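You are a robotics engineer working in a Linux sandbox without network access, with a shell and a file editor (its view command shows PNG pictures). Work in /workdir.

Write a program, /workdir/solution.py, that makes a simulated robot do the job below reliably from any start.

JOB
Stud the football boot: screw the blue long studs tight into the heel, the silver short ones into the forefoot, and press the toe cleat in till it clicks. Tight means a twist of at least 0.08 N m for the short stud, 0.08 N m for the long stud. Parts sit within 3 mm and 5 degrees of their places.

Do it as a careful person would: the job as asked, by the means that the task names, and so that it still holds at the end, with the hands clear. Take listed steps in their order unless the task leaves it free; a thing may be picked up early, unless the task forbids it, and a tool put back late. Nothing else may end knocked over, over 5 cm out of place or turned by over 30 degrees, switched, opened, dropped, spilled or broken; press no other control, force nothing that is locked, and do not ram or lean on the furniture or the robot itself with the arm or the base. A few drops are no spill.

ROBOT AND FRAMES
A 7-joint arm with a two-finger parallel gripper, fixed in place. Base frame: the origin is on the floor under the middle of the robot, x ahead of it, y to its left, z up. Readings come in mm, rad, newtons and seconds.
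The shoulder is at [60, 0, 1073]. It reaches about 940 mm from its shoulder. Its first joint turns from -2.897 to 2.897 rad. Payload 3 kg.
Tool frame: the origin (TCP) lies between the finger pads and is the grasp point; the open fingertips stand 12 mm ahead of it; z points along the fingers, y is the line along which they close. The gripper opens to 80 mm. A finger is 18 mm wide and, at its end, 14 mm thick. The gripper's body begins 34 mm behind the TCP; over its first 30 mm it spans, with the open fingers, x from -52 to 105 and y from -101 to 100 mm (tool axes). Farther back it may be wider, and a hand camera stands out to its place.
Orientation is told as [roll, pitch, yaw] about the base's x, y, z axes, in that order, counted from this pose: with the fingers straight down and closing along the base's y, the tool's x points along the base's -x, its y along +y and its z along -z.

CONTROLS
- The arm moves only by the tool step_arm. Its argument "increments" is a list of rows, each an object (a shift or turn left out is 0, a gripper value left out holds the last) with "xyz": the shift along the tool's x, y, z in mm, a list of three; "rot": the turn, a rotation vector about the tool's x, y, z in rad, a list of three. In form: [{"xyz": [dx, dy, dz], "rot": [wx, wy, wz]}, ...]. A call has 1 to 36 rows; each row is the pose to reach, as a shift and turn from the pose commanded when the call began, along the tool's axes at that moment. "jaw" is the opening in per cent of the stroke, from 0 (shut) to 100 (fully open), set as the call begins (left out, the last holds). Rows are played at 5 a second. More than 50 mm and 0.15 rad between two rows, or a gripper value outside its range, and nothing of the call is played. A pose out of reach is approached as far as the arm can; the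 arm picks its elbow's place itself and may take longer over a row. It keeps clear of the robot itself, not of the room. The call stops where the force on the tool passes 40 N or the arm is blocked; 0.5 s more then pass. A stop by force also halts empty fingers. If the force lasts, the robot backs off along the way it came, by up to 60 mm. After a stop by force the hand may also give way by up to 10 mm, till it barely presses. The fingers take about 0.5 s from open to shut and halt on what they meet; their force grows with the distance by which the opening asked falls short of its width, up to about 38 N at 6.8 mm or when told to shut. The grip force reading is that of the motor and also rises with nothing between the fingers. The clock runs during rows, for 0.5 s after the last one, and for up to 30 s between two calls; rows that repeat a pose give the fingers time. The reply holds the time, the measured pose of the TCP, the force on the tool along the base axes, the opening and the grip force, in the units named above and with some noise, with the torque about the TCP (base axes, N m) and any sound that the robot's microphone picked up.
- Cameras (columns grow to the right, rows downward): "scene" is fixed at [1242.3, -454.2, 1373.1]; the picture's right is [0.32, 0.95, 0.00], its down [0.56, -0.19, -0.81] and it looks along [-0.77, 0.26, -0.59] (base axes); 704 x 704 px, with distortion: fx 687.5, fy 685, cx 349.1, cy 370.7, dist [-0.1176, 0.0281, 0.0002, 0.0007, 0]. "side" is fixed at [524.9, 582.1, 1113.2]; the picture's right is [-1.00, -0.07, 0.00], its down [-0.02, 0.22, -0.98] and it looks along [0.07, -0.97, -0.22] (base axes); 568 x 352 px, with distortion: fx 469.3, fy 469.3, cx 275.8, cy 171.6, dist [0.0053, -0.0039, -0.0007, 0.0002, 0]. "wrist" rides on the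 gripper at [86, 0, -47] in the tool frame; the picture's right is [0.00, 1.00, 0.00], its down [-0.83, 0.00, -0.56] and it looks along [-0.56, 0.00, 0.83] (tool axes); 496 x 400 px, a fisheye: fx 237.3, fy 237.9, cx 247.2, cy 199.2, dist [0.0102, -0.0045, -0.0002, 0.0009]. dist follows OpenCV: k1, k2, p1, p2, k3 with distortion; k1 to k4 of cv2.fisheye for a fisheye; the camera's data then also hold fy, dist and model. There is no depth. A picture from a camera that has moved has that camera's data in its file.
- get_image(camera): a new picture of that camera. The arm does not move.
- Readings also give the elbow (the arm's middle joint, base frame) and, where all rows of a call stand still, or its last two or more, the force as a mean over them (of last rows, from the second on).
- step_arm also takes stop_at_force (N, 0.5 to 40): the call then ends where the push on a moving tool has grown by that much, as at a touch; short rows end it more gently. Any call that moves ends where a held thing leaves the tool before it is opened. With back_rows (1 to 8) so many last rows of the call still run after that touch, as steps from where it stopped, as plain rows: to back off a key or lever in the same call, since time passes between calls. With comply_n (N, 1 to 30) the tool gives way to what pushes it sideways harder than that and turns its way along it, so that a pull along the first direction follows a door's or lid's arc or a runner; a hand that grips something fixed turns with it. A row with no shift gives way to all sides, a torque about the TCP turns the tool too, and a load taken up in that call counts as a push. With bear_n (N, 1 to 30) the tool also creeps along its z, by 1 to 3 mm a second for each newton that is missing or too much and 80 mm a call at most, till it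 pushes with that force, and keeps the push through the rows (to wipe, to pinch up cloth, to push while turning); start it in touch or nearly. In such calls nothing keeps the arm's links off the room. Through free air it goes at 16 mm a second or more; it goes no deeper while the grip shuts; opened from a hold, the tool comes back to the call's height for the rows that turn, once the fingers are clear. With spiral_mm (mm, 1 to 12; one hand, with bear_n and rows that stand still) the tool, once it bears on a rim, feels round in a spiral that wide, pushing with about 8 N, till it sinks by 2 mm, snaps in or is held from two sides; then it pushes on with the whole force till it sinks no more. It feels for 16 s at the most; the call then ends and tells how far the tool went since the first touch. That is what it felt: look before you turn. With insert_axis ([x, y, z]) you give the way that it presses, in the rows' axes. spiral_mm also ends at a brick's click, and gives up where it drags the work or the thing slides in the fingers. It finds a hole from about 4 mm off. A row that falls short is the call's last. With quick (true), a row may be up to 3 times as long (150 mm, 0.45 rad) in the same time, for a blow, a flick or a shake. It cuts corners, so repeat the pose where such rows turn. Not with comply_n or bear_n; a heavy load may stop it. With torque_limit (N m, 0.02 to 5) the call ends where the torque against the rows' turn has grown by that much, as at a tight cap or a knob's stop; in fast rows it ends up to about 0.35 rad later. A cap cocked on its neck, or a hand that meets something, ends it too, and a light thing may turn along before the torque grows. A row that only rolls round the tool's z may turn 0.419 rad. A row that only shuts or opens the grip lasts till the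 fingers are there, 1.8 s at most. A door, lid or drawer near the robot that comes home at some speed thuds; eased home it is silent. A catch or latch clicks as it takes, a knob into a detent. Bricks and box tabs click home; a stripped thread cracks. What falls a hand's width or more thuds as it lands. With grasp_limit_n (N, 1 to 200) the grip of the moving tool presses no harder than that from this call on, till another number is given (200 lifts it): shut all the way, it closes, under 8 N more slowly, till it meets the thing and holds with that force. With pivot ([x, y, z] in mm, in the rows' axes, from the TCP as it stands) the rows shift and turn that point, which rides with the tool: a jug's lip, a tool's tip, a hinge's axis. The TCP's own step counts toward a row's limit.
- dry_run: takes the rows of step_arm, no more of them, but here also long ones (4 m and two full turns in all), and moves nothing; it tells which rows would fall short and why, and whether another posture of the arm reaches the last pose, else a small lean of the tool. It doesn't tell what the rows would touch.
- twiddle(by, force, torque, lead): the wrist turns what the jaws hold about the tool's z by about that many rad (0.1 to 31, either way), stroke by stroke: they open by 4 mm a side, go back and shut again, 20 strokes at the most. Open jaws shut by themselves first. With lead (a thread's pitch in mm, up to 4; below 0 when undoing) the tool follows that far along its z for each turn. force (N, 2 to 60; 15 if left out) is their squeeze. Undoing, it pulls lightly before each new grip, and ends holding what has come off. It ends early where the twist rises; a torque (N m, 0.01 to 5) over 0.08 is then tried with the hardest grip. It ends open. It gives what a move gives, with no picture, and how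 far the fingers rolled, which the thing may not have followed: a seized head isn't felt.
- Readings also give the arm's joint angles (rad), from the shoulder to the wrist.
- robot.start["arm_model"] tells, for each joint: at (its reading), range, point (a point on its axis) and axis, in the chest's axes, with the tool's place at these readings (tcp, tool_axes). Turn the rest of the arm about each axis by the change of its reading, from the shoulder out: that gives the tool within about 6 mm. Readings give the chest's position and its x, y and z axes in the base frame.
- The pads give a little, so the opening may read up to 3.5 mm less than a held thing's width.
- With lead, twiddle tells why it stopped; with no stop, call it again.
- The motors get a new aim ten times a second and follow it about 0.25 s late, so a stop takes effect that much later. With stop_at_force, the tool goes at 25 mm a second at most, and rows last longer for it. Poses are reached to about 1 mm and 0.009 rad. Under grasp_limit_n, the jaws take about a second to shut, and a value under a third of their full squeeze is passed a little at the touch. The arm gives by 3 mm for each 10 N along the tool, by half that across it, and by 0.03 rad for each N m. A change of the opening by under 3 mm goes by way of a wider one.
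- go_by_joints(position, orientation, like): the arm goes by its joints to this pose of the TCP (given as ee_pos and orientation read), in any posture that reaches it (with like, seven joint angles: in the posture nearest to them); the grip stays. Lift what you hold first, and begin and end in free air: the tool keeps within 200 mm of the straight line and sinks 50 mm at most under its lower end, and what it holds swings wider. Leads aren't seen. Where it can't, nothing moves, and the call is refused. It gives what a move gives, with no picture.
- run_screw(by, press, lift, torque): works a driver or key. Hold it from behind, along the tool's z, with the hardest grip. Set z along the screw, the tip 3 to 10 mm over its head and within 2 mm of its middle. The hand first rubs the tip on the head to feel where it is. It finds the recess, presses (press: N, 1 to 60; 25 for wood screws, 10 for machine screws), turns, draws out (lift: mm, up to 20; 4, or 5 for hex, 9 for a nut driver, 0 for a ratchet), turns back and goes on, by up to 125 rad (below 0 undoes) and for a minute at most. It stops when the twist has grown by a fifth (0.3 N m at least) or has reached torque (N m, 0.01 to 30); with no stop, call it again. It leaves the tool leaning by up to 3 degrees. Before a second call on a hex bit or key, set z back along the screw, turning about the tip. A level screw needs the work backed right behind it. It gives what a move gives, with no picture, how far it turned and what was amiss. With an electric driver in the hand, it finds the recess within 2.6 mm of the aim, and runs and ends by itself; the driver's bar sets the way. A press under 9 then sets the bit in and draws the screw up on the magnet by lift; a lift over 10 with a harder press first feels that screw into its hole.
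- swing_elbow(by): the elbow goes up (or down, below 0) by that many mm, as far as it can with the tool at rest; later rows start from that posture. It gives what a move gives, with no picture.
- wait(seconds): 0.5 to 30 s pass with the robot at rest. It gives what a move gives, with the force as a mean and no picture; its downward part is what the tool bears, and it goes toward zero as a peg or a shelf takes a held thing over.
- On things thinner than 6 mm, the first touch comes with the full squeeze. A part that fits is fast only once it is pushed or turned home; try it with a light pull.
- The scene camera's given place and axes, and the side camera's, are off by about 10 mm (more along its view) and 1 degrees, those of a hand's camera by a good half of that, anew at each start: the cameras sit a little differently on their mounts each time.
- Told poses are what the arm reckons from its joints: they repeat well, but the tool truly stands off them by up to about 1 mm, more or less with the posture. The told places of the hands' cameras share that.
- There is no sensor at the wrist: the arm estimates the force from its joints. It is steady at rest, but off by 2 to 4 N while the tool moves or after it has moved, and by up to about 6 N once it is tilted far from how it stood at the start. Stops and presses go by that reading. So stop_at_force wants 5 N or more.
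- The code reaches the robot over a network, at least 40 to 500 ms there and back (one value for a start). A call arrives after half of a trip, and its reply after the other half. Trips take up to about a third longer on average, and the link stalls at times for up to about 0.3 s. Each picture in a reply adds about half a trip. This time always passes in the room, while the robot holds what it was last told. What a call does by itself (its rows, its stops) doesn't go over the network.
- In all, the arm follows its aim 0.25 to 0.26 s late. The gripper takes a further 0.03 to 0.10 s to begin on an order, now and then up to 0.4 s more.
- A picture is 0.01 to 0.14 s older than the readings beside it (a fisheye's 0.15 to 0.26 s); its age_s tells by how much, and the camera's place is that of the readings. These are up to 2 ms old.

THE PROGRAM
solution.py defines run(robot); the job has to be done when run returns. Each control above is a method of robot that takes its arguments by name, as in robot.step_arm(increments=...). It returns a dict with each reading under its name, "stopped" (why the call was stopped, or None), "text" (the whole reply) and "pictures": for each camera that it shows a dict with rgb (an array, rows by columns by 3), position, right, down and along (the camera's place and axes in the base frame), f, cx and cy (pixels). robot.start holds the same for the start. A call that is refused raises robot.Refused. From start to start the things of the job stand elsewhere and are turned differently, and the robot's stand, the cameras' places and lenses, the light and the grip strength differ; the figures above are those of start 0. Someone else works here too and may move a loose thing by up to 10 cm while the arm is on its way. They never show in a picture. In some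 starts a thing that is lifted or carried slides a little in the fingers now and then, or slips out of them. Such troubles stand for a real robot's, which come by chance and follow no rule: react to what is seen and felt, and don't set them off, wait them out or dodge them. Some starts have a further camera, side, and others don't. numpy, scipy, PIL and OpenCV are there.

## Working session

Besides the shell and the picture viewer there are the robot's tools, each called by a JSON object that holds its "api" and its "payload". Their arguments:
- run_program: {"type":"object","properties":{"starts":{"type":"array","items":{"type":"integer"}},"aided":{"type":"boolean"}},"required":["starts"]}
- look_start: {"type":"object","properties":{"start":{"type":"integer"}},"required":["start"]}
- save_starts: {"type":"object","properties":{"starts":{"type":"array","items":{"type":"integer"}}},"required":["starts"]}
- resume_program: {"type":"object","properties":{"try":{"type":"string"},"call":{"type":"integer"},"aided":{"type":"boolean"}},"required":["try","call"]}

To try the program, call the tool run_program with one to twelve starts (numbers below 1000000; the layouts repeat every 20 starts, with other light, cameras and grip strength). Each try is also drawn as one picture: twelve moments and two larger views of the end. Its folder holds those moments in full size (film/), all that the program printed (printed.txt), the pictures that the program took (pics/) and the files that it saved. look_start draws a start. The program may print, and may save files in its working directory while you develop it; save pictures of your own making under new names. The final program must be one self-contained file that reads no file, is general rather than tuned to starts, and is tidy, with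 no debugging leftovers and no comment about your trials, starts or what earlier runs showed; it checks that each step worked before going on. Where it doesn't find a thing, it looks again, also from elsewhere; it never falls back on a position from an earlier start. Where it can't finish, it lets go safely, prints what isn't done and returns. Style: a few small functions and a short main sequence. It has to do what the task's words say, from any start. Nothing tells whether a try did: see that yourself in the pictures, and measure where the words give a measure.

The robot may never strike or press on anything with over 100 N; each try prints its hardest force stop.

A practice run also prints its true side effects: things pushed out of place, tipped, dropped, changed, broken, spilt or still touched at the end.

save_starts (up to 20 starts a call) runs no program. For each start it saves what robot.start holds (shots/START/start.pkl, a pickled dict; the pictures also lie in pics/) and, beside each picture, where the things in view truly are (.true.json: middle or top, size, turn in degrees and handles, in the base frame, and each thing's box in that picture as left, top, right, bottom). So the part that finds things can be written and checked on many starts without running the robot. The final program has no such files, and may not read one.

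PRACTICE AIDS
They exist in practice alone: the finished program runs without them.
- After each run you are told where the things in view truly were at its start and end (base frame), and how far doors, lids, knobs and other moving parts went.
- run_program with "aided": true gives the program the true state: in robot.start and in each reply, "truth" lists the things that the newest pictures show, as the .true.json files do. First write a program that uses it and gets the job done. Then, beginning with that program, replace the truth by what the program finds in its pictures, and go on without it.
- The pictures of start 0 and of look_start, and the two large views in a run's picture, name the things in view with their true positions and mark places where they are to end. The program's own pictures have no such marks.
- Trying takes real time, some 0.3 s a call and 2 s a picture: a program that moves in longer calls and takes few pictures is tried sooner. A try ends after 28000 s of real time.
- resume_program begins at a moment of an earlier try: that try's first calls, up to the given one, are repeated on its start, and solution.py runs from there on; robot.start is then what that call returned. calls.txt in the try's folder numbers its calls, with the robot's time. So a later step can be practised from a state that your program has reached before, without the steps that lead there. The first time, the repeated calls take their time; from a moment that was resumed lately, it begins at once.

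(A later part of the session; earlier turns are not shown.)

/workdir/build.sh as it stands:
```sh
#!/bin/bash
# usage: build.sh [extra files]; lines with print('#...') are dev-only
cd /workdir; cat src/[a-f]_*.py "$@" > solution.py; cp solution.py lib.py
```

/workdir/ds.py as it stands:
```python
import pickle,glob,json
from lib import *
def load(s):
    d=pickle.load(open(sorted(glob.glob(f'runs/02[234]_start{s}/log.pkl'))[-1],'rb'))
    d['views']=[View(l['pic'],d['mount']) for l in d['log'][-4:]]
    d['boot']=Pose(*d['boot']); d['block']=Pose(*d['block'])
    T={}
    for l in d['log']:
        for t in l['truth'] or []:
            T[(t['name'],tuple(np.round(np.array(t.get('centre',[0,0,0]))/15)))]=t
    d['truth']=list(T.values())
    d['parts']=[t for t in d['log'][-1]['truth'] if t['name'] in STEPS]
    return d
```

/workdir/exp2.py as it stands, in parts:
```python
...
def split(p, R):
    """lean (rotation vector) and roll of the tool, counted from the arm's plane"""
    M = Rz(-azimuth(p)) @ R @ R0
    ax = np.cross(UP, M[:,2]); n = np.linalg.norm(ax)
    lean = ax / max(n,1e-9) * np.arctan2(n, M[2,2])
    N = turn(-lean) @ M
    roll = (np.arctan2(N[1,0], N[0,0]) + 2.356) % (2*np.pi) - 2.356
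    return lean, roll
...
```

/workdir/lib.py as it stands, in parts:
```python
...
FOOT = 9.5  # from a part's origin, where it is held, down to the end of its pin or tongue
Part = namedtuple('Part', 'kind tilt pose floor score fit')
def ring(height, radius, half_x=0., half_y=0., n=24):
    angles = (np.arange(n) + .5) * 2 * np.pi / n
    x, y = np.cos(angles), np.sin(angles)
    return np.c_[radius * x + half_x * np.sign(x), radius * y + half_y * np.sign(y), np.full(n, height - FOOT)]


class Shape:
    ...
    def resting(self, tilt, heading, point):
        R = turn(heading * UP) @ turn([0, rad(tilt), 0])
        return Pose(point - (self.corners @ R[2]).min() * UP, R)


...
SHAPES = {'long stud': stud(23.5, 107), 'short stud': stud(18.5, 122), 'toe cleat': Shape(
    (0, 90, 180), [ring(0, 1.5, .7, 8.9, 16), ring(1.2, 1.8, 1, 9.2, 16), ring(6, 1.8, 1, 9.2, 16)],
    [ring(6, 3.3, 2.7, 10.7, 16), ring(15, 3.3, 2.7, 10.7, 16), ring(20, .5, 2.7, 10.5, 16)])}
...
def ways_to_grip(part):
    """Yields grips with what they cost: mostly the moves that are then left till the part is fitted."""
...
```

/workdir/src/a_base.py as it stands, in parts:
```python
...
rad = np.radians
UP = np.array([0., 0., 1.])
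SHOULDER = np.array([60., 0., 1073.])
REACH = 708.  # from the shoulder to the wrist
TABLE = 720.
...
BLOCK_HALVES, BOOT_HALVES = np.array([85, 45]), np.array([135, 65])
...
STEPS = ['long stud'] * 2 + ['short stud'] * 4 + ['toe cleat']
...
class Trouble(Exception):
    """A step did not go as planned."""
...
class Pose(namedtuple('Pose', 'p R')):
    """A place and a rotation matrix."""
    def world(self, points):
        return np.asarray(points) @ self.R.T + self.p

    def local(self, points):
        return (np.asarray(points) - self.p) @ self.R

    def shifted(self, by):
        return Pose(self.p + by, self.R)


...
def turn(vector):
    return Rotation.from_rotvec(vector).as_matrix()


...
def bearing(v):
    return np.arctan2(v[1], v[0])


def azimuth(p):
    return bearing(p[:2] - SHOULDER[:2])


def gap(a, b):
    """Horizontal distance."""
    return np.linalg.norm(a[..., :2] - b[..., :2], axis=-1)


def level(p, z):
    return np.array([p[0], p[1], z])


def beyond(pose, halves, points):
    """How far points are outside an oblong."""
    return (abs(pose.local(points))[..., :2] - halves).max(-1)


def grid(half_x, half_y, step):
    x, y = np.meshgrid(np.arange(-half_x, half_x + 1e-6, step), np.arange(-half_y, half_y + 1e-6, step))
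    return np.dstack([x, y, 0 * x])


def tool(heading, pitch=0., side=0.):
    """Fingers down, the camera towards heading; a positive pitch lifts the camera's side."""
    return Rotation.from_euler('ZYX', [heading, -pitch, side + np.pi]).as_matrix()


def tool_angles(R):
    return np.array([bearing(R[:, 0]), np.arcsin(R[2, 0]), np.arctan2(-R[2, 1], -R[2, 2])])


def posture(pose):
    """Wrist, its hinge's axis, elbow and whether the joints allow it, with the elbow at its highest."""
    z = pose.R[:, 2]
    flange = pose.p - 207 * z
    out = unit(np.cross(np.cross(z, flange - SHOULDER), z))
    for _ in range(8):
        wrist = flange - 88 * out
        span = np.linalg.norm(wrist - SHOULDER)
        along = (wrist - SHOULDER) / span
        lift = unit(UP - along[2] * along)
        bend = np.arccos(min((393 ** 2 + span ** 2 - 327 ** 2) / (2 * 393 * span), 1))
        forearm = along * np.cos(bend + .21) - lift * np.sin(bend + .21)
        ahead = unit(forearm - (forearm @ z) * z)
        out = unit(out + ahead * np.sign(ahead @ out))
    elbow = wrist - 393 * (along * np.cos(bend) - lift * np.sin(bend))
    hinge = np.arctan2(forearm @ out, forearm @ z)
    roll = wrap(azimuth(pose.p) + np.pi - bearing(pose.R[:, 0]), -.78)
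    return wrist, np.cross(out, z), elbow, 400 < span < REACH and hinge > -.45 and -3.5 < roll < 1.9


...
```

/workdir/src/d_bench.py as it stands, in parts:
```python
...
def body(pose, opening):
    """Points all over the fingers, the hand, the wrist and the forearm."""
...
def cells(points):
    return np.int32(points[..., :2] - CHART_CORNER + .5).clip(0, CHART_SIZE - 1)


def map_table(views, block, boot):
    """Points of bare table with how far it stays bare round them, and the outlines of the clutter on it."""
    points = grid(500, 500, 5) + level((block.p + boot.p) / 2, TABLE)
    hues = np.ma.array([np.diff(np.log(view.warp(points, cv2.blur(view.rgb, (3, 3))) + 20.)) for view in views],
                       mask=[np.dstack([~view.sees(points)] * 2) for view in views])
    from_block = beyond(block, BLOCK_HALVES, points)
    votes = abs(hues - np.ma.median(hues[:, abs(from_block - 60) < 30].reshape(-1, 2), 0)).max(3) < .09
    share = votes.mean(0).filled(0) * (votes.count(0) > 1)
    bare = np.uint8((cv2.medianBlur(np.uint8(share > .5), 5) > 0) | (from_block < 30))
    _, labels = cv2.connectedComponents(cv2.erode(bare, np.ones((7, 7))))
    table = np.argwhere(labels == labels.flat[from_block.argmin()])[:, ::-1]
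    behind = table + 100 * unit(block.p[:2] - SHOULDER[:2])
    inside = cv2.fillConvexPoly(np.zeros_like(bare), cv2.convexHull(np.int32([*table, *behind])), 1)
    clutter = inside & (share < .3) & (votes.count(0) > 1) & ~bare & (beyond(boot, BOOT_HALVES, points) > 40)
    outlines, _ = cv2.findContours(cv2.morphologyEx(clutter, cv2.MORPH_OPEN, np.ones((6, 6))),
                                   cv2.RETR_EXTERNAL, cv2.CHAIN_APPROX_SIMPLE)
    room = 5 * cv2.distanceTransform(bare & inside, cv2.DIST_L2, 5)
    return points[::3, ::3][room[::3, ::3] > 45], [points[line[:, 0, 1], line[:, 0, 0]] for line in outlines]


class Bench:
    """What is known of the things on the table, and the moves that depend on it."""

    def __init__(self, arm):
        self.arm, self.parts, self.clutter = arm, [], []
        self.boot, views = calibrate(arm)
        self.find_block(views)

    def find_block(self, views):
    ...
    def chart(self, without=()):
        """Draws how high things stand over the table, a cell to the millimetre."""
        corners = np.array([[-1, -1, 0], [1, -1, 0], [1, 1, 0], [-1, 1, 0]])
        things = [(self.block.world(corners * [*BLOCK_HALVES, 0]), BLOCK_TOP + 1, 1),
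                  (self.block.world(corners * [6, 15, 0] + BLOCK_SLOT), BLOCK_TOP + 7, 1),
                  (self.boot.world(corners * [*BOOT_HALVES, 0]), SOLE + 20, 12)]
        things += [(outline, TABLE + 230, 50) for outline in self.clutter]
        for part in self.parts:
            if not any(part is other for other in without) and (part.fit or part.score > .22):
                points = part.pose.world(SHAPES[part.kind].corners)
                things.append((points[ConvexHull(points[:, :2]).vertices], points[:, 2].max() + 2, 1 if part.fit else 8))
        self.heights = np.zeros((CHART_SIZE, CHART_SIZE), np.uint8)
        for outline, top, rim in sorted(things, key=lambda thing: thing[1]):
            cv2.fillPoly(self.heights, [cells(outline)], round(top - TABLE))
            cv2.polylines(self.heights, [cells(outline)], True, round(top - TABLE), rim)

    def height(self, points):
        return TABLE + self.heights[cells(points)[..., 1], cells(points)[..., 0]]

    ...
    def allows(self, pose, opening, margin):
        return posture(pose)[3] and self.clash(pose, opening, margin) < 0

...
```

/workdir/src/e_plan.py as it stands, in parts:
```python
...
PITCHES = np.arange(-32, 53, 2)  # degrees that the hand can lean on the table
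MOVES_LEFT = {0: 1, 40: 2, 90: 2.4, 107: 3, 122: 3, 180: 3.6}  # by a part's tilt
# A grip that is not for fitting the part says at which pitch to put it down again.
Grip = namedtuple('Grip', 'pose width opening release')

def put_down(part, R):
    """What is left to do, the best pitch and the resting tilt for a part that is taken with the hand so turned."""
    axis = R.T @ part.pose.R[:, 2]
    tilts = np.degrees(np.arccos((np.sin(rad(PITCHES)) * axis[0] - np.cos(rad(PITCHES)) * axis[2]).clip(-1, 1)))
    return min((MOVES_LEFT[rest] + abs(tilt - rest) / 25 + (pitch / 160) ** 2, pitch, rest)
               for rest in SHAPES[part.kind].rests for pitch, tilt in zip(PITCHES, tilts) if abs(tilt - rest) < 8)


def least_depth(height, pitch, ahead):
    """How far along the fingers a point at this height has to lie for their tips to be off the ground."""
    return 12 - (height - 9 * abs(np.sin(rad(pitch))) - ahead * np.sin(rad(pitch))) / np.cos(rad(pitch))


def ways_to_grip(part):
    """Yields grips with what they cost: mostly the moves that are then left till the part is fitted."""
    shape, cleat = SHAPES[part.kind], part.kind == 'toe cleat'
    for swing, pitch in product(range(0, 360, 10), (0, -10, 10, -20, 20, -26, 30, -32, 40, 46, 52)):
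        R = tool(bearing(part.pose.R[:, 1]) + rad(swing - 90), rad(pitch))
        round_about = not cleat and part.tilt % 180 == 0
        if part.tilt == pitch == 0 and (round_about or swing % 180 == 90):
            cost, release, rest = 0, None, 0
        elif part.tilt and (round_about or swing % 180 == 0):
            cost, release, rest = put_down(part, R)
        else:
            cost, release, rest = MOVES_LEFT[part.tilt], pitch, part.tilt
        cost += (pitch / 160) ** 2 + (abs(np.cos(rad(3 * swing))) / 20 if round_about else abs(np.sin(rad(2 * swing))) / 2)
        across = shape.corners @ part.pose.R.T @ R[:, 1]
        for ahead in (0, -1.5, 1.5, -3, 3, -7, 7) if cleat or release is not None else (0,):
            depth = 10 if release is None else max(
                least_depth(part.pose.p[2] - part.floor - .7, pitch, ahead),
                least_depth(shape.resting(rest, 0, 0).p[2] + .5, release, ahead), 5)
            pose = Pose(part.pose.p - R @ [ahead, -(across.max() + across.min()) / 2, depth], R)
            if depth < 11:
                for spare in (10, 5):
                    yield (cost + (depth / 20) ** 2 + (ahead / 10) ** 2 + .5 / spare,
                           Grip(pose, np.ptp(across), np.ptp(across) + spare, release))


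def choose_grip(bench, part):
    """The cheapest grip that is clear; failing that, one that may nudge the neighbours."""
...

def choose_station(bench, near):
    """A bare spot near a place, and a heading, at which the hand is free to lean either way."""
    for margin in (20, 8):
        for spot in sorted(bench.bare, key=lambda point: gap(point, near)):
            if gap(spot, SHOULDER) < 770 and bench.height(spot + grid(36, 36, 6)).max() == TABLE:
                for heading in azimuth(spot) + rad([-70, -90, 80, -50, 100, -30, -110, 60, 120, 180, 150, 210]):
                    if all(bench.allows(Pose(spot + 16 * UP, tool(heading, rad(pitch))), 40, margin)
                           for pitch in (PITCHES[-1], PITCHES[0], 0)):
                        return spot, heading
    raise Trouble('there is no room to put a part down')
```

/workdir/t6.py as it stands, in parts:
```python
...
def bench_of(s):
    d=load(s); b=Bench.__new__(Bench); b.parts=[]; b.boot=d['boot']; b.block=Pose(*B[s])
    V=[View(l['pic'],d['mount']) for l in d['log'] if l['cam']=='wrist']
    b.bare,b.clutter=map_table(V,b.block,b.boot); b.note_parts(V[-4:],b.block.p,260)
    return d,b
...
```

View /workdir/v/a.png

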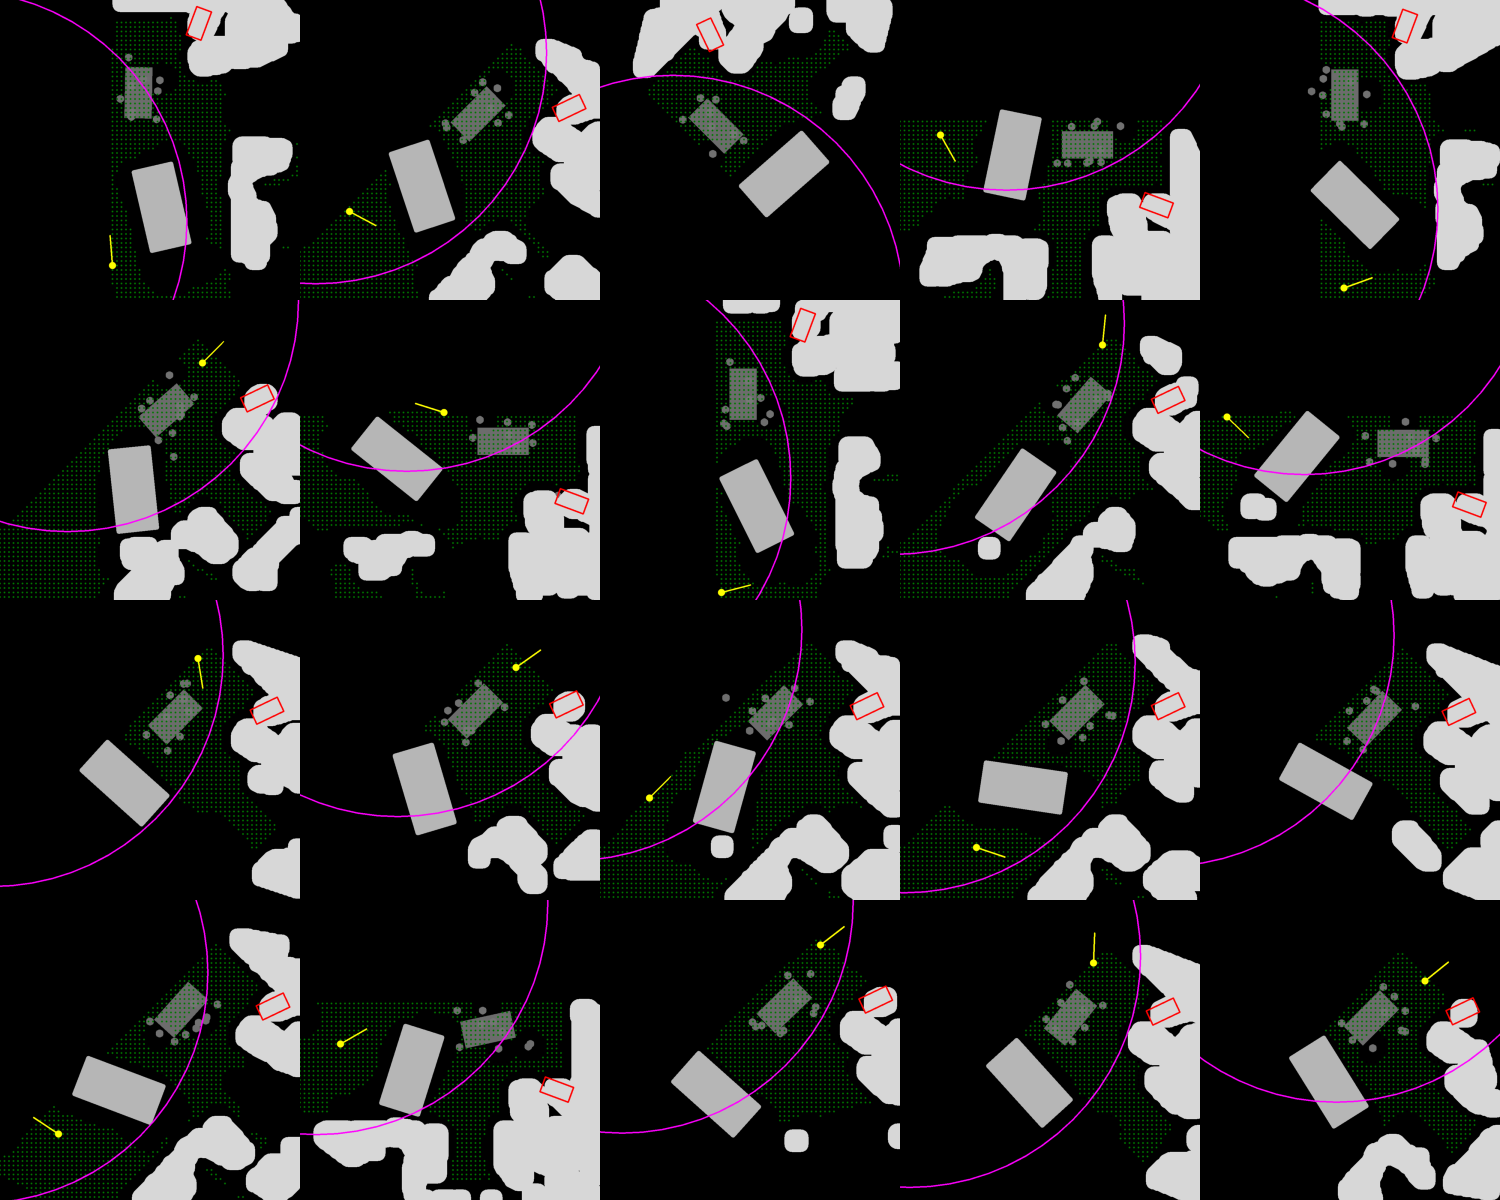

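```bash
cd /workdir && python3 - <<'E'
s=open('src/d_bench.py').read()
old=s[s.index("    share = votes.mean(0)"):s.index("class Bench")]
new='''    share = votes.mean(0).filled(0)
    seen = (votes.count(0) > 1) & (gap(points, points.mean((0, 1))) < 500)
    bare = cv2.medianBlur(np.uint8(seen & (share > .4) | (from_block < 30)), 5)
    _, labels = cv2.connectedComponents(cv2.erode(bare | (from_boot < 0), np.ones((7, 7))))
    frame = cv2.minAreaRect(np.argwhere(labels == labels.flat[from_block.argmin()])[:, ::-1])
    inside = cv2.fillConvexPoly(np.zeros_like(bare), np.int32(cv2.boxPoints(frame)), 1)
    clutter = inside & seen & (share < .3) & ~bare & (from_boot > 60)
    outlines, _ = cv2.findContours(cv2.morphologyEx(clutter, cv2.MORPH_OPEN, np.ones((5, 5))),
                                   cv2.RETR_EXTERNAL, cv2.CHAIN_APPROX_SIMPLE)
    room = 5 * cv2.distanceTransform(bare & inside, cv2.DIST_L2, 5)
    return points[::3, ::3][room[::3, ::3] > 30], [points[line[:, 0, 1], line[:, 0, 0]] for line in outlines]


'''
s=s.replace(old,new).replace("from_block = beyond(block, BLOCK_HALVES, points)\n    votes","from_block, from_boot = beyond(block, BLOCK_HALVES, points), beyond(boot, BOOT_HALVES, points)\n    votes")
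s=s.replace("points = grid(500, 500, 5) + level((block.p + boot.p) / 2, TABLE)","points = grid(560, 560, 5) + level((block.p + boot.p) / 2, TABLE)").replace("points.mean((0, 1))) < 500)","points.mean((0, 1))) < 560)")
open('src/d_bench.py','w').write(s)
s=open('src/e_plan.py').read()
s=s.replace("""# A grip that is not for fitting the part says at which pitch to put it down again.
Grip = namedtuple('Grip', 'pose width opening release')""","""# A grip that is not for fitting the part says at which pitch to put it down, and at which tilt it will rest.
Grip = namedtuple('Grip', 'pose width opening release rest')""").replace("np.ptp(across) + spare, release))","np.ptp(across) + spare, release, rest))")
s=s[:s.index("def choose_station")]+'''def choose_station(bench, part, grip):
    """The hand's pose for putting a part down near by, on bare table and with room for the next grip."""
    held = grip.pose.inside(part.pose)
    follow_ups = ((0, PITCHES[0]), (np.pi, PITCHES[-1])) if grip.rest >= 90 else ((0, 0), (np.pi, 0))
    for margin in (15, 6):
        for spot in sorted(bench.bare, key=lambda point: gap(point, part.pose.p)):
            if gap(spot, SHOULDER) > 775 or bench.height(spot + grid(35, 35, 5)).max() > TABLE:
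                continue
            for heading in azimuth(spot) + rad([-70, -90, 80, -50, 100, -30, -110, 60, 120, 180, 150, 210]):
                R = tool(heading, rad(grip.release))
                lying = R @ held.R
                pose = Pose(spot - (SHAPES[part.kind].corners @ lying[2]).min() * UP - R @ held.p, R)
                if bench.allows(pose.shifted(2 * UP), grip.opening, margin) and any(
                        bench.allows(Pose(spot + 16 * UP, tool(bearing(lying[:, 1]) - np.pi / 2 + flip, rad(pitch))),
                                     40, margin) for flip, pitch in follow_ups):
                    return pose
    raise Trouble(f'there is no room to put a {part.kind} down')
'''
open('src/e_plan.py','w').write(s)
s=open('src/a_base.py').read()
s=s.replace("""    def shifted(self, by):""","""    def inside(self, pose):
        return Pose(self.local(pose.p), self.R.T @ pose.R)

    def carrying(self, pose):
        return Pose(self.world(pose.p), self.R @ pose.R)

    def shifted(self, by):""")
open('src/a_base.py','w').write(s)
E
./build.sh; cat > t7.py <<'E'
from t6 import *
import io,contextlib
def true_part(t):
    k=t['name']; c=np.array(t['centre']); z0=t['foot_top_z'][0] if t['tilt']==0 else 720
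    floor=720 if z0<725 else 743 if (k=='toe cleat' and c[2]>746.5) else 736
    z0=720 if z0<725 else 730.5 if 'stud' in k else 736
    pose=SHAPES[k].resting(t['tilt'],rad(t['yaw']),level(c,z0))
    pose=pose.shifted(-level(pose.R[:,2]*(SHAPES[k].corners[:,2].max()-FOOT)/2,0))
    return Part(k,t['tilt'],pose,floor,100,1)
ims=[]
for s in map(int,sys.argv[1:]):
    d,b=bench_of(s); t=[t for t in d['truth'] if t['name']=='stud block'][0]; b.block=Pose(level(t['centre'],736),turn(rad(t['yaw'])*UP))
    b.parts=[true_part(t) for t in d['parts']]; b.chart()
    c=cells((b.block.p+b.boot.p)/2); im=np.dstack([np.where(b.heights>0,b.heights//2+100,0).astype(np.uint8)]*3)
    for p in b.bare: cv2.circle(im,tuple(cells(p)),3,(0,120,0),-1)
    cv2.circle(im,tuple(cells(SHOULDER)),775,(255,0,255),3)
    for t in d['truth']:
        if t['name']=='shoe cleaner spray':
            cv2.polylines(im,[cells(np.array([[-1,-1,0],[1,-1,0],[1,1,0],[-1,1,0]])*[50,26,0]@turn(rad(t['yaw'])*UP).T+t['centre'])],True,(0,0,255),4)
    line=''; t0=time.time()
    for kind in STEPS:
        part=min((p for p in b.parts if p.kind==kind),key=lambda p:p.tilt); line+=f' |{kind[0]}{part.tilt}'
        for n in range(6):
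            try:
                o=io.StringIO()
                with contextlib.redirect_stdout(o): g=choose_grip(b,part)
                m=o.getvalue().split()[3]; line+=('' if m=='3.5' else f' m{m}')
                b.parts=[p for p in b.parts if p is not part]
                if g.release is None: break
                pose=choose_station(b,part,g); new=pose.carrying(g.pose.inside(part.pose))
            except Trouble as e: line+=' FAIL '+str(e); b.parts=[p for p in b.parts if p is not part]; break
            line+=f" [{np.degrees(tool_angles(g.pose.R)[1]):.0f}>{g.release}]{g.rest} d{gap(new.p,part.pose.p):.0f}"
            cv2.circle(im,tuple(cells(new.p)),12,(0,255,255),-1); cv2.line(im,tuple(cells(new.p)),tuple(cells(new.p+100*pose.R[:,0])),(0,255,255),4)
            h=bearing(new.R[:,2]) if g.rest%180 else bearing(new.R[:,1])-np.pi/2
            part=Part(kind,g.rest,SHAPES[kind].resting(g.rest,h,level(new.p,720)),720,100,1); b.parts.append(part)
    print(s,line,round(time.time()-t0),flush=True)
    cv2.imwrite(f'v/m{s}.png',cv2.resize(cv2.getRectSubPix(im,(1000,1000),tuple(map(float,c))),(300,300),interpolation=cv2.INTER_AREA))
E
cat > par.sh <<'E'
export OMP_NUM_THREADS=1 OPENBLAS_NUM_THREADS=1; (python3 $1 60 61 62 63 64 65 66 67 68 69 > o1.txt 2>&1 &  python3 $1 70 71 72 73 74 75 76 77 78 79 > o2.txt 2>&1; wait); cat o1.txt o2.txt
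E
bash par.sh t7.py; python3 -c "
import cv2,numpy as np
ims=[cv2.imread(f'v/m{s}.png') for s in range(60,80)]
cv2.imwrite('v/a.png',np.vstack([np.hstack(ims[i:i+5]) for i in range(0,20,5)]))"
```

```text
60  |l0 FAIL there is no way to take hold of a long stud |l107 FAIL there is no way to take hold of a long stud |s0 FAIL there is no way to take hold of a short stud |s0 FAIL there is no way to take hold of a short stud |s0 FAIL there is no way to take hold of a short stud |s180 FAIL there is no room to put a short stud down |t0 [30>30]0 d144 104
61  |l0 |l107 [0>0]107 d27 [-26>40]40 d0 [-10>30]0 d0 |s0 m1 |s0 |s0 [10>10]0 d50 |s180 [-10>48]122 d132 [-32>50]40 d0 [-10>30]0 d0 |t0 12
62  |l0 |l107 [-0>0]107 d196 [-26>40]40 d0 [-10>30]0 d0 |s0 |s0 |s0 |s0 |t0 3
63  |l0 m2 [20>20]0 d37 |l107 [-26>40]40 d14 [-10>30]0 d0 |s0 [-10>-10]0 d63 |s0 |s0 |s0 m1 |t0 [-0>0]0 d30 11
64  |l107 [0>0]107 d81 [-26>40]40 d0 [-10>30]0 d0 |l107 [-26>40]40 d18 [-10>30]0 d0 |s0 |s0 |s0 |s122 [-20>12]90 d19 [-32>52]0 d0 |t0 [-0>0]0 d60 10
65  |l0 FAIL there is no way to take hold of a long stud |l0 [-10>-10]0 d67 |s0 m1 |s0 m2 [-20>-20]0 d162 |s0 m2 [10>10]0 d181 |s122 m2 [0>32]90 d194 [-32>52]0 d0 |t0 50
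66  |l0 |l90 [-32>52]0 d33 |s0 |s0 |s0 |s0 [-10>-10]0 d67 |t0 3
67  |l0 |l107 [-10>-10]107 d202 [-26>40]40 d45 [0>40]0 d0 |s0 |s0 m2 |s0 [-20>-20]0 d100 |s180 [30>-28]122 d44 [20>52]90 d279 [-32>52]0 d0 |t0 [30>30]0 d149 16
68  |l0 |l107 [-20>46]40 d33 [-10>30]0 d0 |s0 |s0 |s122 [-32>50]40 d17 [-10>30]0 d0 |s122 [0>0]122 d62 [-32>50]40 d15 [10>50]0 d0 |t0 3
69  |l0 [-10>-10]0 d157 |l107 m2 [10>-6]90 d33 [-32>52]0 d0 |s0 |s0 |s90 [-10>-10]90 d50 [-32>52]0 d0 |s122 [-26>52]40 d37 [0>-32]0 d0 |t0 [-26>-26]0 d135 6
70  |l0 |l90 [-20>30]40 d42 [20>52]0 d21 |s0 [-10>-10]0 d51 |s0 |s0 |s0 |t0 [0>0]0 d26 11
71  |l0 [10>10]0 d165 |l0 m2 [-10>-10]0 d157 |s0 |s0 |s0 [-20>-20]0 d98 |s0 |t0 10
72  |l0 m2 [10>10]0 d57 |l0 m2 [-26>-26]0 d109 |s0 FAIL there is no way to take hold of a short stud |s0 [40>40]0 d174 |s0 |s122 [20>20]122 d92 [-32>50]40 d0 [-10>30]0 d0 |t0 [10>10]0 d137 34
73  |l0 |l107 [-20>46]40 d101 [10>-30]0 d0 |s0 |s0 |s0 |s122 [-26>52]40 d161 [-10>30]0 d0 |t180 [-0>0]180 d86 [0>0]180 d0 [-32>52]90 d47 [52>-32]0 d0 4
74  |l0 |l0 |s0 |s0 |s0 |s90 FAIL there is no way to take hold of a short stud |t0 7
75  |l0 m1 |l107 [-20>46]40 d82 [10>-30]0 d0 |s0 |s0 |s0 |s0 [10>10]0 d100 |t90 [0>0]90 d59 [-32>52]0 d62 3
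76  |l0 |l107 [0>-16]90 d160 [-32>52]0 d0 |s0 [-20>-20]0 d150 |s0 |s0 |s0 |t90 [30>30]90 d141 [-32>52]0 d0 3
77  |l0 |l0 m1 |s40 [-10>30]0 d6 |s122 [40>40]122 d99 [-32>50]40 d0 [-10>30]0 d0 |s180 [-32>52]90 d36 [-32>52]0 d0 |s180 [-32>52]90 d64 [0>50]40 d15 [-10>30]0 d0 |t0 [0>0]0 d40 8
78  |l0 |l0 [-10>-10]0 d43 |s0 |s0 |s0 [20>20]0 d48 |s122 [-32>50]40 d28 [-10>30]0 d0 |t0 22
79  |l0 m2 [-20>-20]0 d171 |l107 m2 [0>16]90 d173 [52>-32]0 d229 |s0 m2 [-10>-10]0 d102 |s0 |s0 [-10>-10]0 d95 |s0 [-10>-10]0 d43 |t180 [-0>0]180 d65 [-32>52]90 d215 [52>-32]0 d15 19
```

View /workdir/v/a.png

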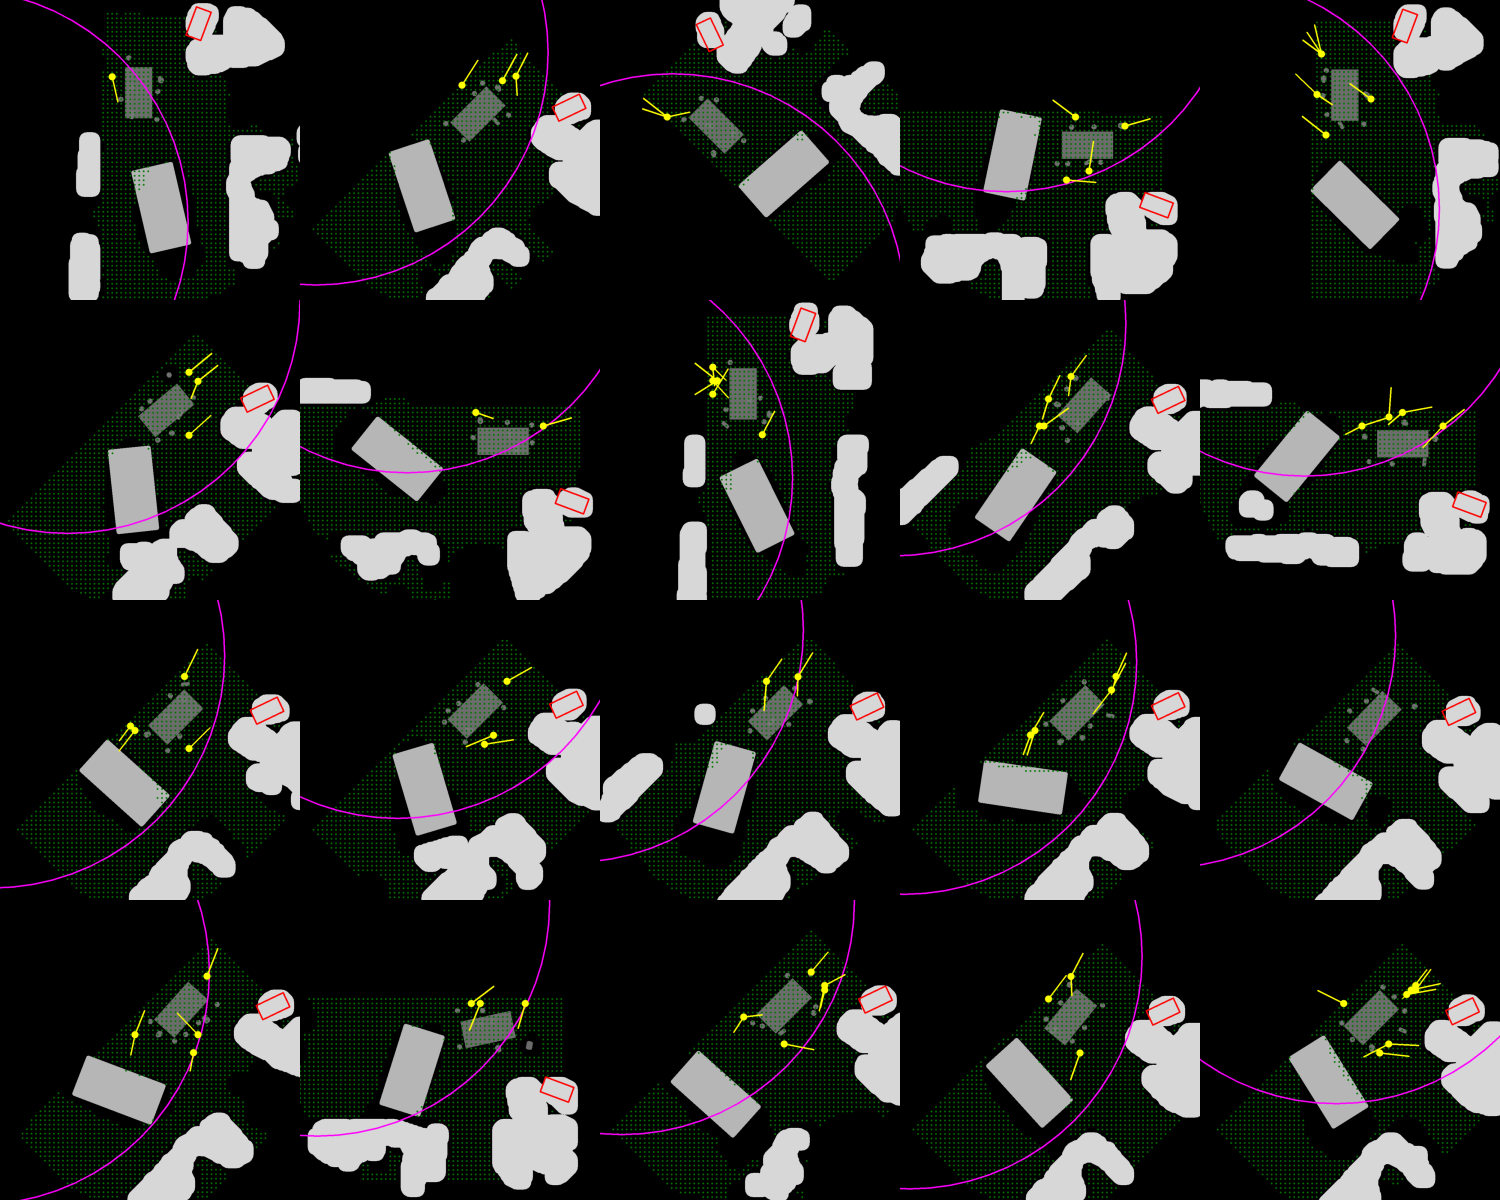

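```bash
cd /workdir && python3 - <<'E'
s=open('src/d_bench.py').read()
old=s[s.index("    bare = cv2.medianBlur"):s.index("    outlines, _ = cv2.findContours")]
new='''    plain = cv2.morphologyEx(np.uint8(seen & (share > .7)), cv2.MORPH_OPEN, np.ones((9, 9)))
    _, labels = cv2.connectedComponents(plain | (from_boot < 100) | (from_block < 50))
    frame = cv2.minAreaRect(np.argwhere(plain & (labels == labels.flat[from_block.argmin()]))[:, ::-1])
    inside = cv2.fillConvexPoly(np.zeros_like(plain), np.int32(cv2.boxPoints(frame)), 1)
    bare = cv2.medianBlur(np.uint8(seen & (share > .3) | (from_block < 30)), 5)
    clutter = inside & seen & ~bare & (from_boot > 60)
'''
s=s.replace(old,new)
open('src/d_bench.py','w').write(s)
E
./build.sh; cat > t8.py <<'E'
from t6 import *
exec(open('t7.py').read().split('ims=[]')[0].split('import io,contextlib')[1])
for s in (61,63,65,71,74,72):
    d,b=bench_of(s); t=[t for t in d['truth'] if t['name']=='stud block'][0]; b.block=Pose(level(t['centre'],736),turn(rad(t['yaw'])*UP))
    b.parts=[true_part(t) for t in d['parts']]
    for part in b.parts:
        b.chart([part]); G=[g for c,g in ways_to_grip(part) if g.release is None or (part.tilt and gap(part.pose.p,SHOULDER)>800)]
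        if not G or any(b.allows(g.pose,g.opening,2) for g in G): continue
        res=[]
        for g in G:
            if not posture(g.pose)[3]: continue
            P=body(g.pose,g.opening); c=np.max([b.height(P+sh)-P[:,2] for sh in ring(FOOT,1,n=6)],0)
            res.append(((c>0).sum(),g.pose.local(P[c.argmax()]).round().tolist(),c.max().round(),np.degrees(tool_angles(g.pose.R)).round().tolist()))
        print(s,part.kind,part.tilt,b.block.local(part.pose.p).round(),len(res),sorted(res)[:2])
E
python3 t8.py
```

```text
61 short stud 0 [-95.  28.  -6.] 62 [(np.int64(0), [-90.0, 68.0, -147.0], np.float64(-2.0), [-45.0, 0.0, -0.0]), (np.int64(0), [90.0, -68.0, -147.0], np.float64(-2.0), [135.0, 0.0, -0.0])]
61 short stud 0 [ 40. -56.  -6.] 62 [(np.int64(15), [-9.0, -14.0, 12.0], np.float64(10.0), [-131.0, 0.0, -0.0]), (np.int64(15), [-9.0, -11.0, 12.0], np.float64(10.0), [-131.0, 0.0, -0.0])]
63 short stud 0 [-101.   61.   -6.] 62 [(np.int64(1), [-74.0, 110.0, -138.0], np.float64(8.0), [9.0, -0.0, -0.0]), (np.int64(1), [-74.0, 110.0, -138.0], np.float64(8.0), [9.0, -0.0, -0.0])]
63 short stud 0 [-66.  62.  -6.] 62 [(np.int64(4), [-5.0, 25.0, 12.0], np.float64(12.0), [-77.0, 0.0, -0.0]), (np.int64(4), [-2.0, 26.0, 12.0], np.float64(12.0), [-87.0, -0.0, -0.0])]
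63 short stud 0 [44. 57. -6.] 62 [(np.int64(0), [-9.0, 11.0, 12.0], np.float64(-8.0), [-93.0, 0.0, -0.0]), (np.int64(12), [2.0, 28.0, 12.0], np.float64(14.0), [-93.0, 0.0, -0.0])]
63 long stud 0 [-53. -60.  -6.] 62 [(np.int64(6), [-26.0, -102.0, -36.0], np.float64(110.0), [81.0, -0.0, -0.0]), (np.int64(6), [-26.0, -102.0, -36.0], np.float64(110.0), [81.0, -0.0, -0.0])]
63 toe cleat 0 [ 3. 56. -6.] 28 [(np.int64(48), [-9.0, -12.0, 12.0], np.float64(10.0), [151.0, 0.0, -0.0]), (np.int64(48), [-9.0, 22.0, 12.0], np.float64(10.0), [-29.0, 0.0, -0.0])]
65 short stud 0 [97. 25. -6.] 62 [(np.int64(0), [-9.0, 11.0, 12.0], np.float64(-8.0), [-37.0, 0.0, -0.0]), (np.int64(0), [-9.0, 11.0, 12.0], np.float64(-8.0), [143.0, 0.0, -0.0])]
65 short stud 0 [-21. -58.  -6.] 0 []
65 short stud 0 [-60. -57.  -6.] 0 []
65 long stud 0 [-85.  58.  -6.] 62 [(np.int64(29), [-52.0, 7.0, -45.0], np.float64(100.0), [-70.0, 0.0, -0.0]), (np.int64(34), [-26.0, 20.0, -36.0], np.float64(110.0), [-80.0, 0.0, -0.0])]
65 long stud 0 [ 84. -84.  -6.] 0 []
71 short stud 0 [ 69. -56.  -6.] 0 []
71 long stud 0 [-63. -64.  -6.] 0 []
71 long stud 0 [-21. -57.  -6.] 0 []
74 short stud 90 [122.  69.  -8.] 6 [(np.int64(2), [-52.0, -20.0, -45.0], np.float64(0.0), [18.0, 40.0, -0.0]), (np.int64(2), [-52.0, -20.0, -45.0], np.float64(0.0), [18.0, 40.0, -0.0])]
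72 short stud 0 [ 4. 59. -6.] 0 []
72 short stud 0 [-103.  -18.   -6.] 62 [(np.int64(4), [-65.0, -39.0, -100.0], np.float64(46.0), [-56.0, 0.0, -0.0]), (np.int64(4), [-65.0, -39.0, -100.0], np.float64(46.0), [-56.0, 0.0, -0.0])]
72 long stud 0 [ 11. -57.  -6.] 62 [(np.int64(3), [-9.0, -21.0, 12.0], np.float64(10.0), [-131.0, 0.0, -0.0]), (np.int64(6), [-9.0, -24.0, 12.0], np.float64(10.0), [-131.0, 0.0, -0.0])]
72 long stud 0 [-49. -58.  -6.] 62 [(np.int64(0), [-9.0, 11.0, 12.0], np.float64(-8.0), [-138.0, -0.0, -0.0]), (np.int64(0), [-9.0, 11.0, 12.0], np.float64(-8.0), [42.0, -0.0, -0.0])]
```

```bash
cd /workdir && python3 - <<'E'
s=open('src/a_base.py').read()
s=s.replace("400 < span < REACH","290 < span < REACH").replace("REACH = 708.","REACH = 712.")
open('src/a_base.py','w').write(s)
s=open('src/d_bench.py').read()
s=s.replace("SOLE + 20, 12)]","SOLE + 2, 12)]").replace("for part in self.parts:\n            if not any","for part in self.parts + self.fitted:\n            if not any").replace("self.arm, self.parts, self.clutter = arm, [], []","self.arm, self.parts, self.fitted = arm, [], []")
open('src/d_bench.py','w').write(s)
s=open('src/e_plan.py').read()
old=s[s.index("def ways_to_grip"):s.index("def choose_station")]
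new='''def ways_to_grip(part, block):
    """Yields grips with what they cost: mostly the moves that are then left till the part is fitted."""
    shape, cleat = SHAPES[part.kind], part.kind == 'toe cleat'
    all_round = not cleat and part.tilt % 180 == 0
    own = bearing(part.pose.R[:, 1]) - np.pi / 2
    for swing, pitch in product(range(0, 360, 10), (0, -10, 10, -20, 20, -26, 30, -32, 36, 40, 44, 48, 52)):
        heading = rad(swing) + (bearing(block.R[:, 0]) if all_round else own)
        R = tool(heading, rad(pitch))
        if part.tilt and (all_round or swing % 180 == 0):
            cost, release, rest = put_down(part, R)
        else:
            cost, release, rest = MOVES_LEFT[part.tilt], pitch, part.tilt
        skew = abs(np.cos(3 * (heading - own))) / 20 if all_round else abs(np.sin(2 * (heading - own))) / 2
        across = shape.corners @ part.pose.R.T @ R[:, 1]
        ways = []
        for ahead in (0, -1.5, 1.5, -3, 3, -6.5, 6.5):
            depth = max(least_depth(part.pose.p[2] - part.floor - .7, pitch, ahead),
                        least_depth(shape.resting(rest, 0, 0).p[2] + .5, release, ahead), 5)
            ways += [(cost, ahead, depth, release) for depth in {depth, max(depth, 10)} if depth < 11]
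            if part.tilt == pitch == 0 and (swing % 180 == 90 if cleat else ahead == 0):
                ways.append((0, ahead, 10, None))
        for (cost, ahead, depth, release), spare in product(ways, (10, 5)):
            pose = Pose(part.pose.p - R @ [ahead, -(across.max() + across.min()) / 2, depth], R)
            yield (cost + skew + (pitch / 160) ** 2 + (depth / 20) ** 2 + (ahead / 10) ** 2 + .5 / spare,
                   Grip(pose, np.ptp(across), np.ptp(across) + spare, release, rest))


def choose_grip(bench, part):
    """The cheapest grip that is clear; failing that, one that may nudge the neighbours."""
    ways = sorted(((cost + extra, margin, grip) for cost, grip in ways_to_grip(part, bench.block)
                   for margin, extra in ((3.5, 0), (2.2, .2), (1, 1.4))), key=lambda way: way[0])
    for ignored in ([part], bench.parts):
        bench.chart(ignored)
        for cost, margin, grip in ways:
            if bench.allows(grip.pose, grip.opening, margin):
                print('#grip', round(cost, 2), 'margin', margin, 'angles', np.degrees(tool_angles(grip.pose.R)).round(),
                      'in hand', grip.pose.local(part.pose.p).round(1), 'open', grip.opening.round(1), 'release', grip.release)
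                bench.chart([part])
                return grip
    raise Trouble(f'there is no way to take hold of a {part.kind}')


'''
s=s.replace(old,new)
open('src/e_plan.py','w').write(s)
E
sed -i 's/b.parts=\[\];/b.parts=[]; b.fitted=[];/' t6.py; ./build.sh; bash par.sh t7.py; python3 -c "
import cv2,numpy as np
ims=[cv2.imread(f'v/m{s}.png') for s in range(60,80)]
cv2.imwrite('v/a.png',np.vstack([np.hstack(ims[i:i+5]) for i in range(0,20,5)]))"
```

```text
60  |l0 |l107 [20>20]107 d163 [-26>40]40 d0 [-10>30]0 d0 |s0 [-10>-10]0 d119 |s0 |s0 |s180 [-32>52]90 d85 [-20>30]40 d0 [-10>30]0 d0 |t0 6
61  |l0 |l107 [0>0]107 d27 [-26>40]40 d0 [-10>30]0 d0 |s0 [-0>0]0 d49 |s0 |s0 [0>0]0 d50 |s180 [-10>48]122 d132 [-32>50]40 d0 [-10>30]0 d0 |t0 13
62  |l0 |l107 [0>0]107 d36 [-26>40]40 d0 [-10>30]0 d0 |s0 |s0 |s0 |s0 |t0 5
63  |l0 m2.2 [36>36]0 d37 |l107 [-26>40]40 d14 [-10>30]0 d0 |s0 m2.2 |s0 |s0 |s0 [0>0]0 d87 |t0 [0>0]0 d30 45
64  |l107 [0>0]107 d38 [-26>40]40 d0 [-10>30]0 d0 |l107 [-26>40]40 d18 [-10>30]0 d0 |s0 |s0 |s0 |s122 [-20>12]90 d19 [-32>52]0 d0 |t0 [-0>0]0 d52 [0>0]0 d0 18
65  |l0 [-26>-26]0 d140 |l0 |s0 [-0>0]0 d39 |s0 m2.2 |s0 [-0>0]0 d39 |s122 [0>0]122 d48 [-32>50]40 d190 [-10>30]0 d0 |t0 20
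66  |l0 |l90 [-32>52]0 d33 |s0 |s0 |s0 |s0 [10>10]0 d67 |t0 4
67  |l0 |l107 [0>0]107 d198 [-26>40]40 d0 [-10>30]0 d0 |s0 |s0 |s0 m2.2 |s180 [-20>38]122 d27 [-10>22]90 d195 [-32>52]0 d15 |t0 [0>0]0 d19 12
68  |l0 |l107 [-20>46]40 d33 [-10>30]0 d0 |s0 |s0 |s122 [-32>50]40 d17 [-10>30]0 d0 |s122 [0>0]122 d62 [-32>50]40 d15 [10>-30]0 d0 |t0 7
69  |l0 [-10>-10]0 d157 |l107 m2.2 [10>-6]90 d33 [-32>52]0 d0 |s0 |s0 |s90 [-0>50]40 d50 [-10>30]0 d0 |s122 [-26>52]40 d37 [0>-32]0 d0 |t0 [-20>-20]0 d135 8
70  |l0 |l90 [-20>30]40 d42 [20>52]0 d21 |s0 m2.2 [0>0]0 d51 |s0 |s0 |s0 |t0 [0>0]0 d26 15
71  |l0 |l0 [0>0]0 d45 |s0 |s0 |s0 [0>0]0 d42 |s0 |t0 6
72  |l0 m2.2 |l0 m2.2 |s0 [-10>-10]0 d155 |s0 [-20>-20]0 d79 |s0 |s122 [20>20]122 d92 [-32>50]40 d0 [-10>30]0 d0 |t0 7
73  |l0 |l107 [36>-30]40 d69 [10>-30]0 d0 |s0 |s0 |s0 |s122 [-26>52]40 d161 [-10>30]0 d0 |t180 [-0>0]180 d86 [0>0]180 d0 [-32>52]90 d47 [52>-32]0 d0 10
74  |l0 |l0 |s0 |s0 |s0 |s90 [40>40]90 d131 [-32>52]0 d0 |t0 4
75  |l0 m2.2 |l107 [-26>40]40 d29 [-10>30]0 d0 |s0 |s0 |s0 |s0 [10>10]0 d100 |t90 [0>0]90 d59 [-32>52]0 d62 5
76  |l0 |l107 [0>-16]90 d160 [-32>52]0 d0 |s0 [-20>-20]0 d85 |s0 |s0 |s0 |t90 [30>30]90 d141 [-32>52]0 d0 6
77  |l0 |l0 m1 [0>0]0 d48 |s40 [-10>30]0 d6 |s122 [40>40]122 d99 [-32>50]40 d0 [-10>30]0 d0 |s180 [-32>52]90 d36 [-32>52]0 d0 |s180 [-32>52]90 d51 [0>0]90 d114 [-32>52]0 d15 |t0 [0>0]0 d40 51
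78  |l0 |l0 [0>0]0 d43 |s0 |s0 |s0 m2.2 [-0>0]0 d48 |s122 [-32>50]40 d28 [-10>30]0 d0 |t0 16
79  |l0 [36>36]0 d51 |l107 m2.2 [0>16]90 d173 [52>-32]0 d15 |s0 [-10>-10]0 d97 |s0 |s0 |s0 |t180 [-0>0]180 d65 [-32>52]90 d208 [-32>52]0 d0 34
```

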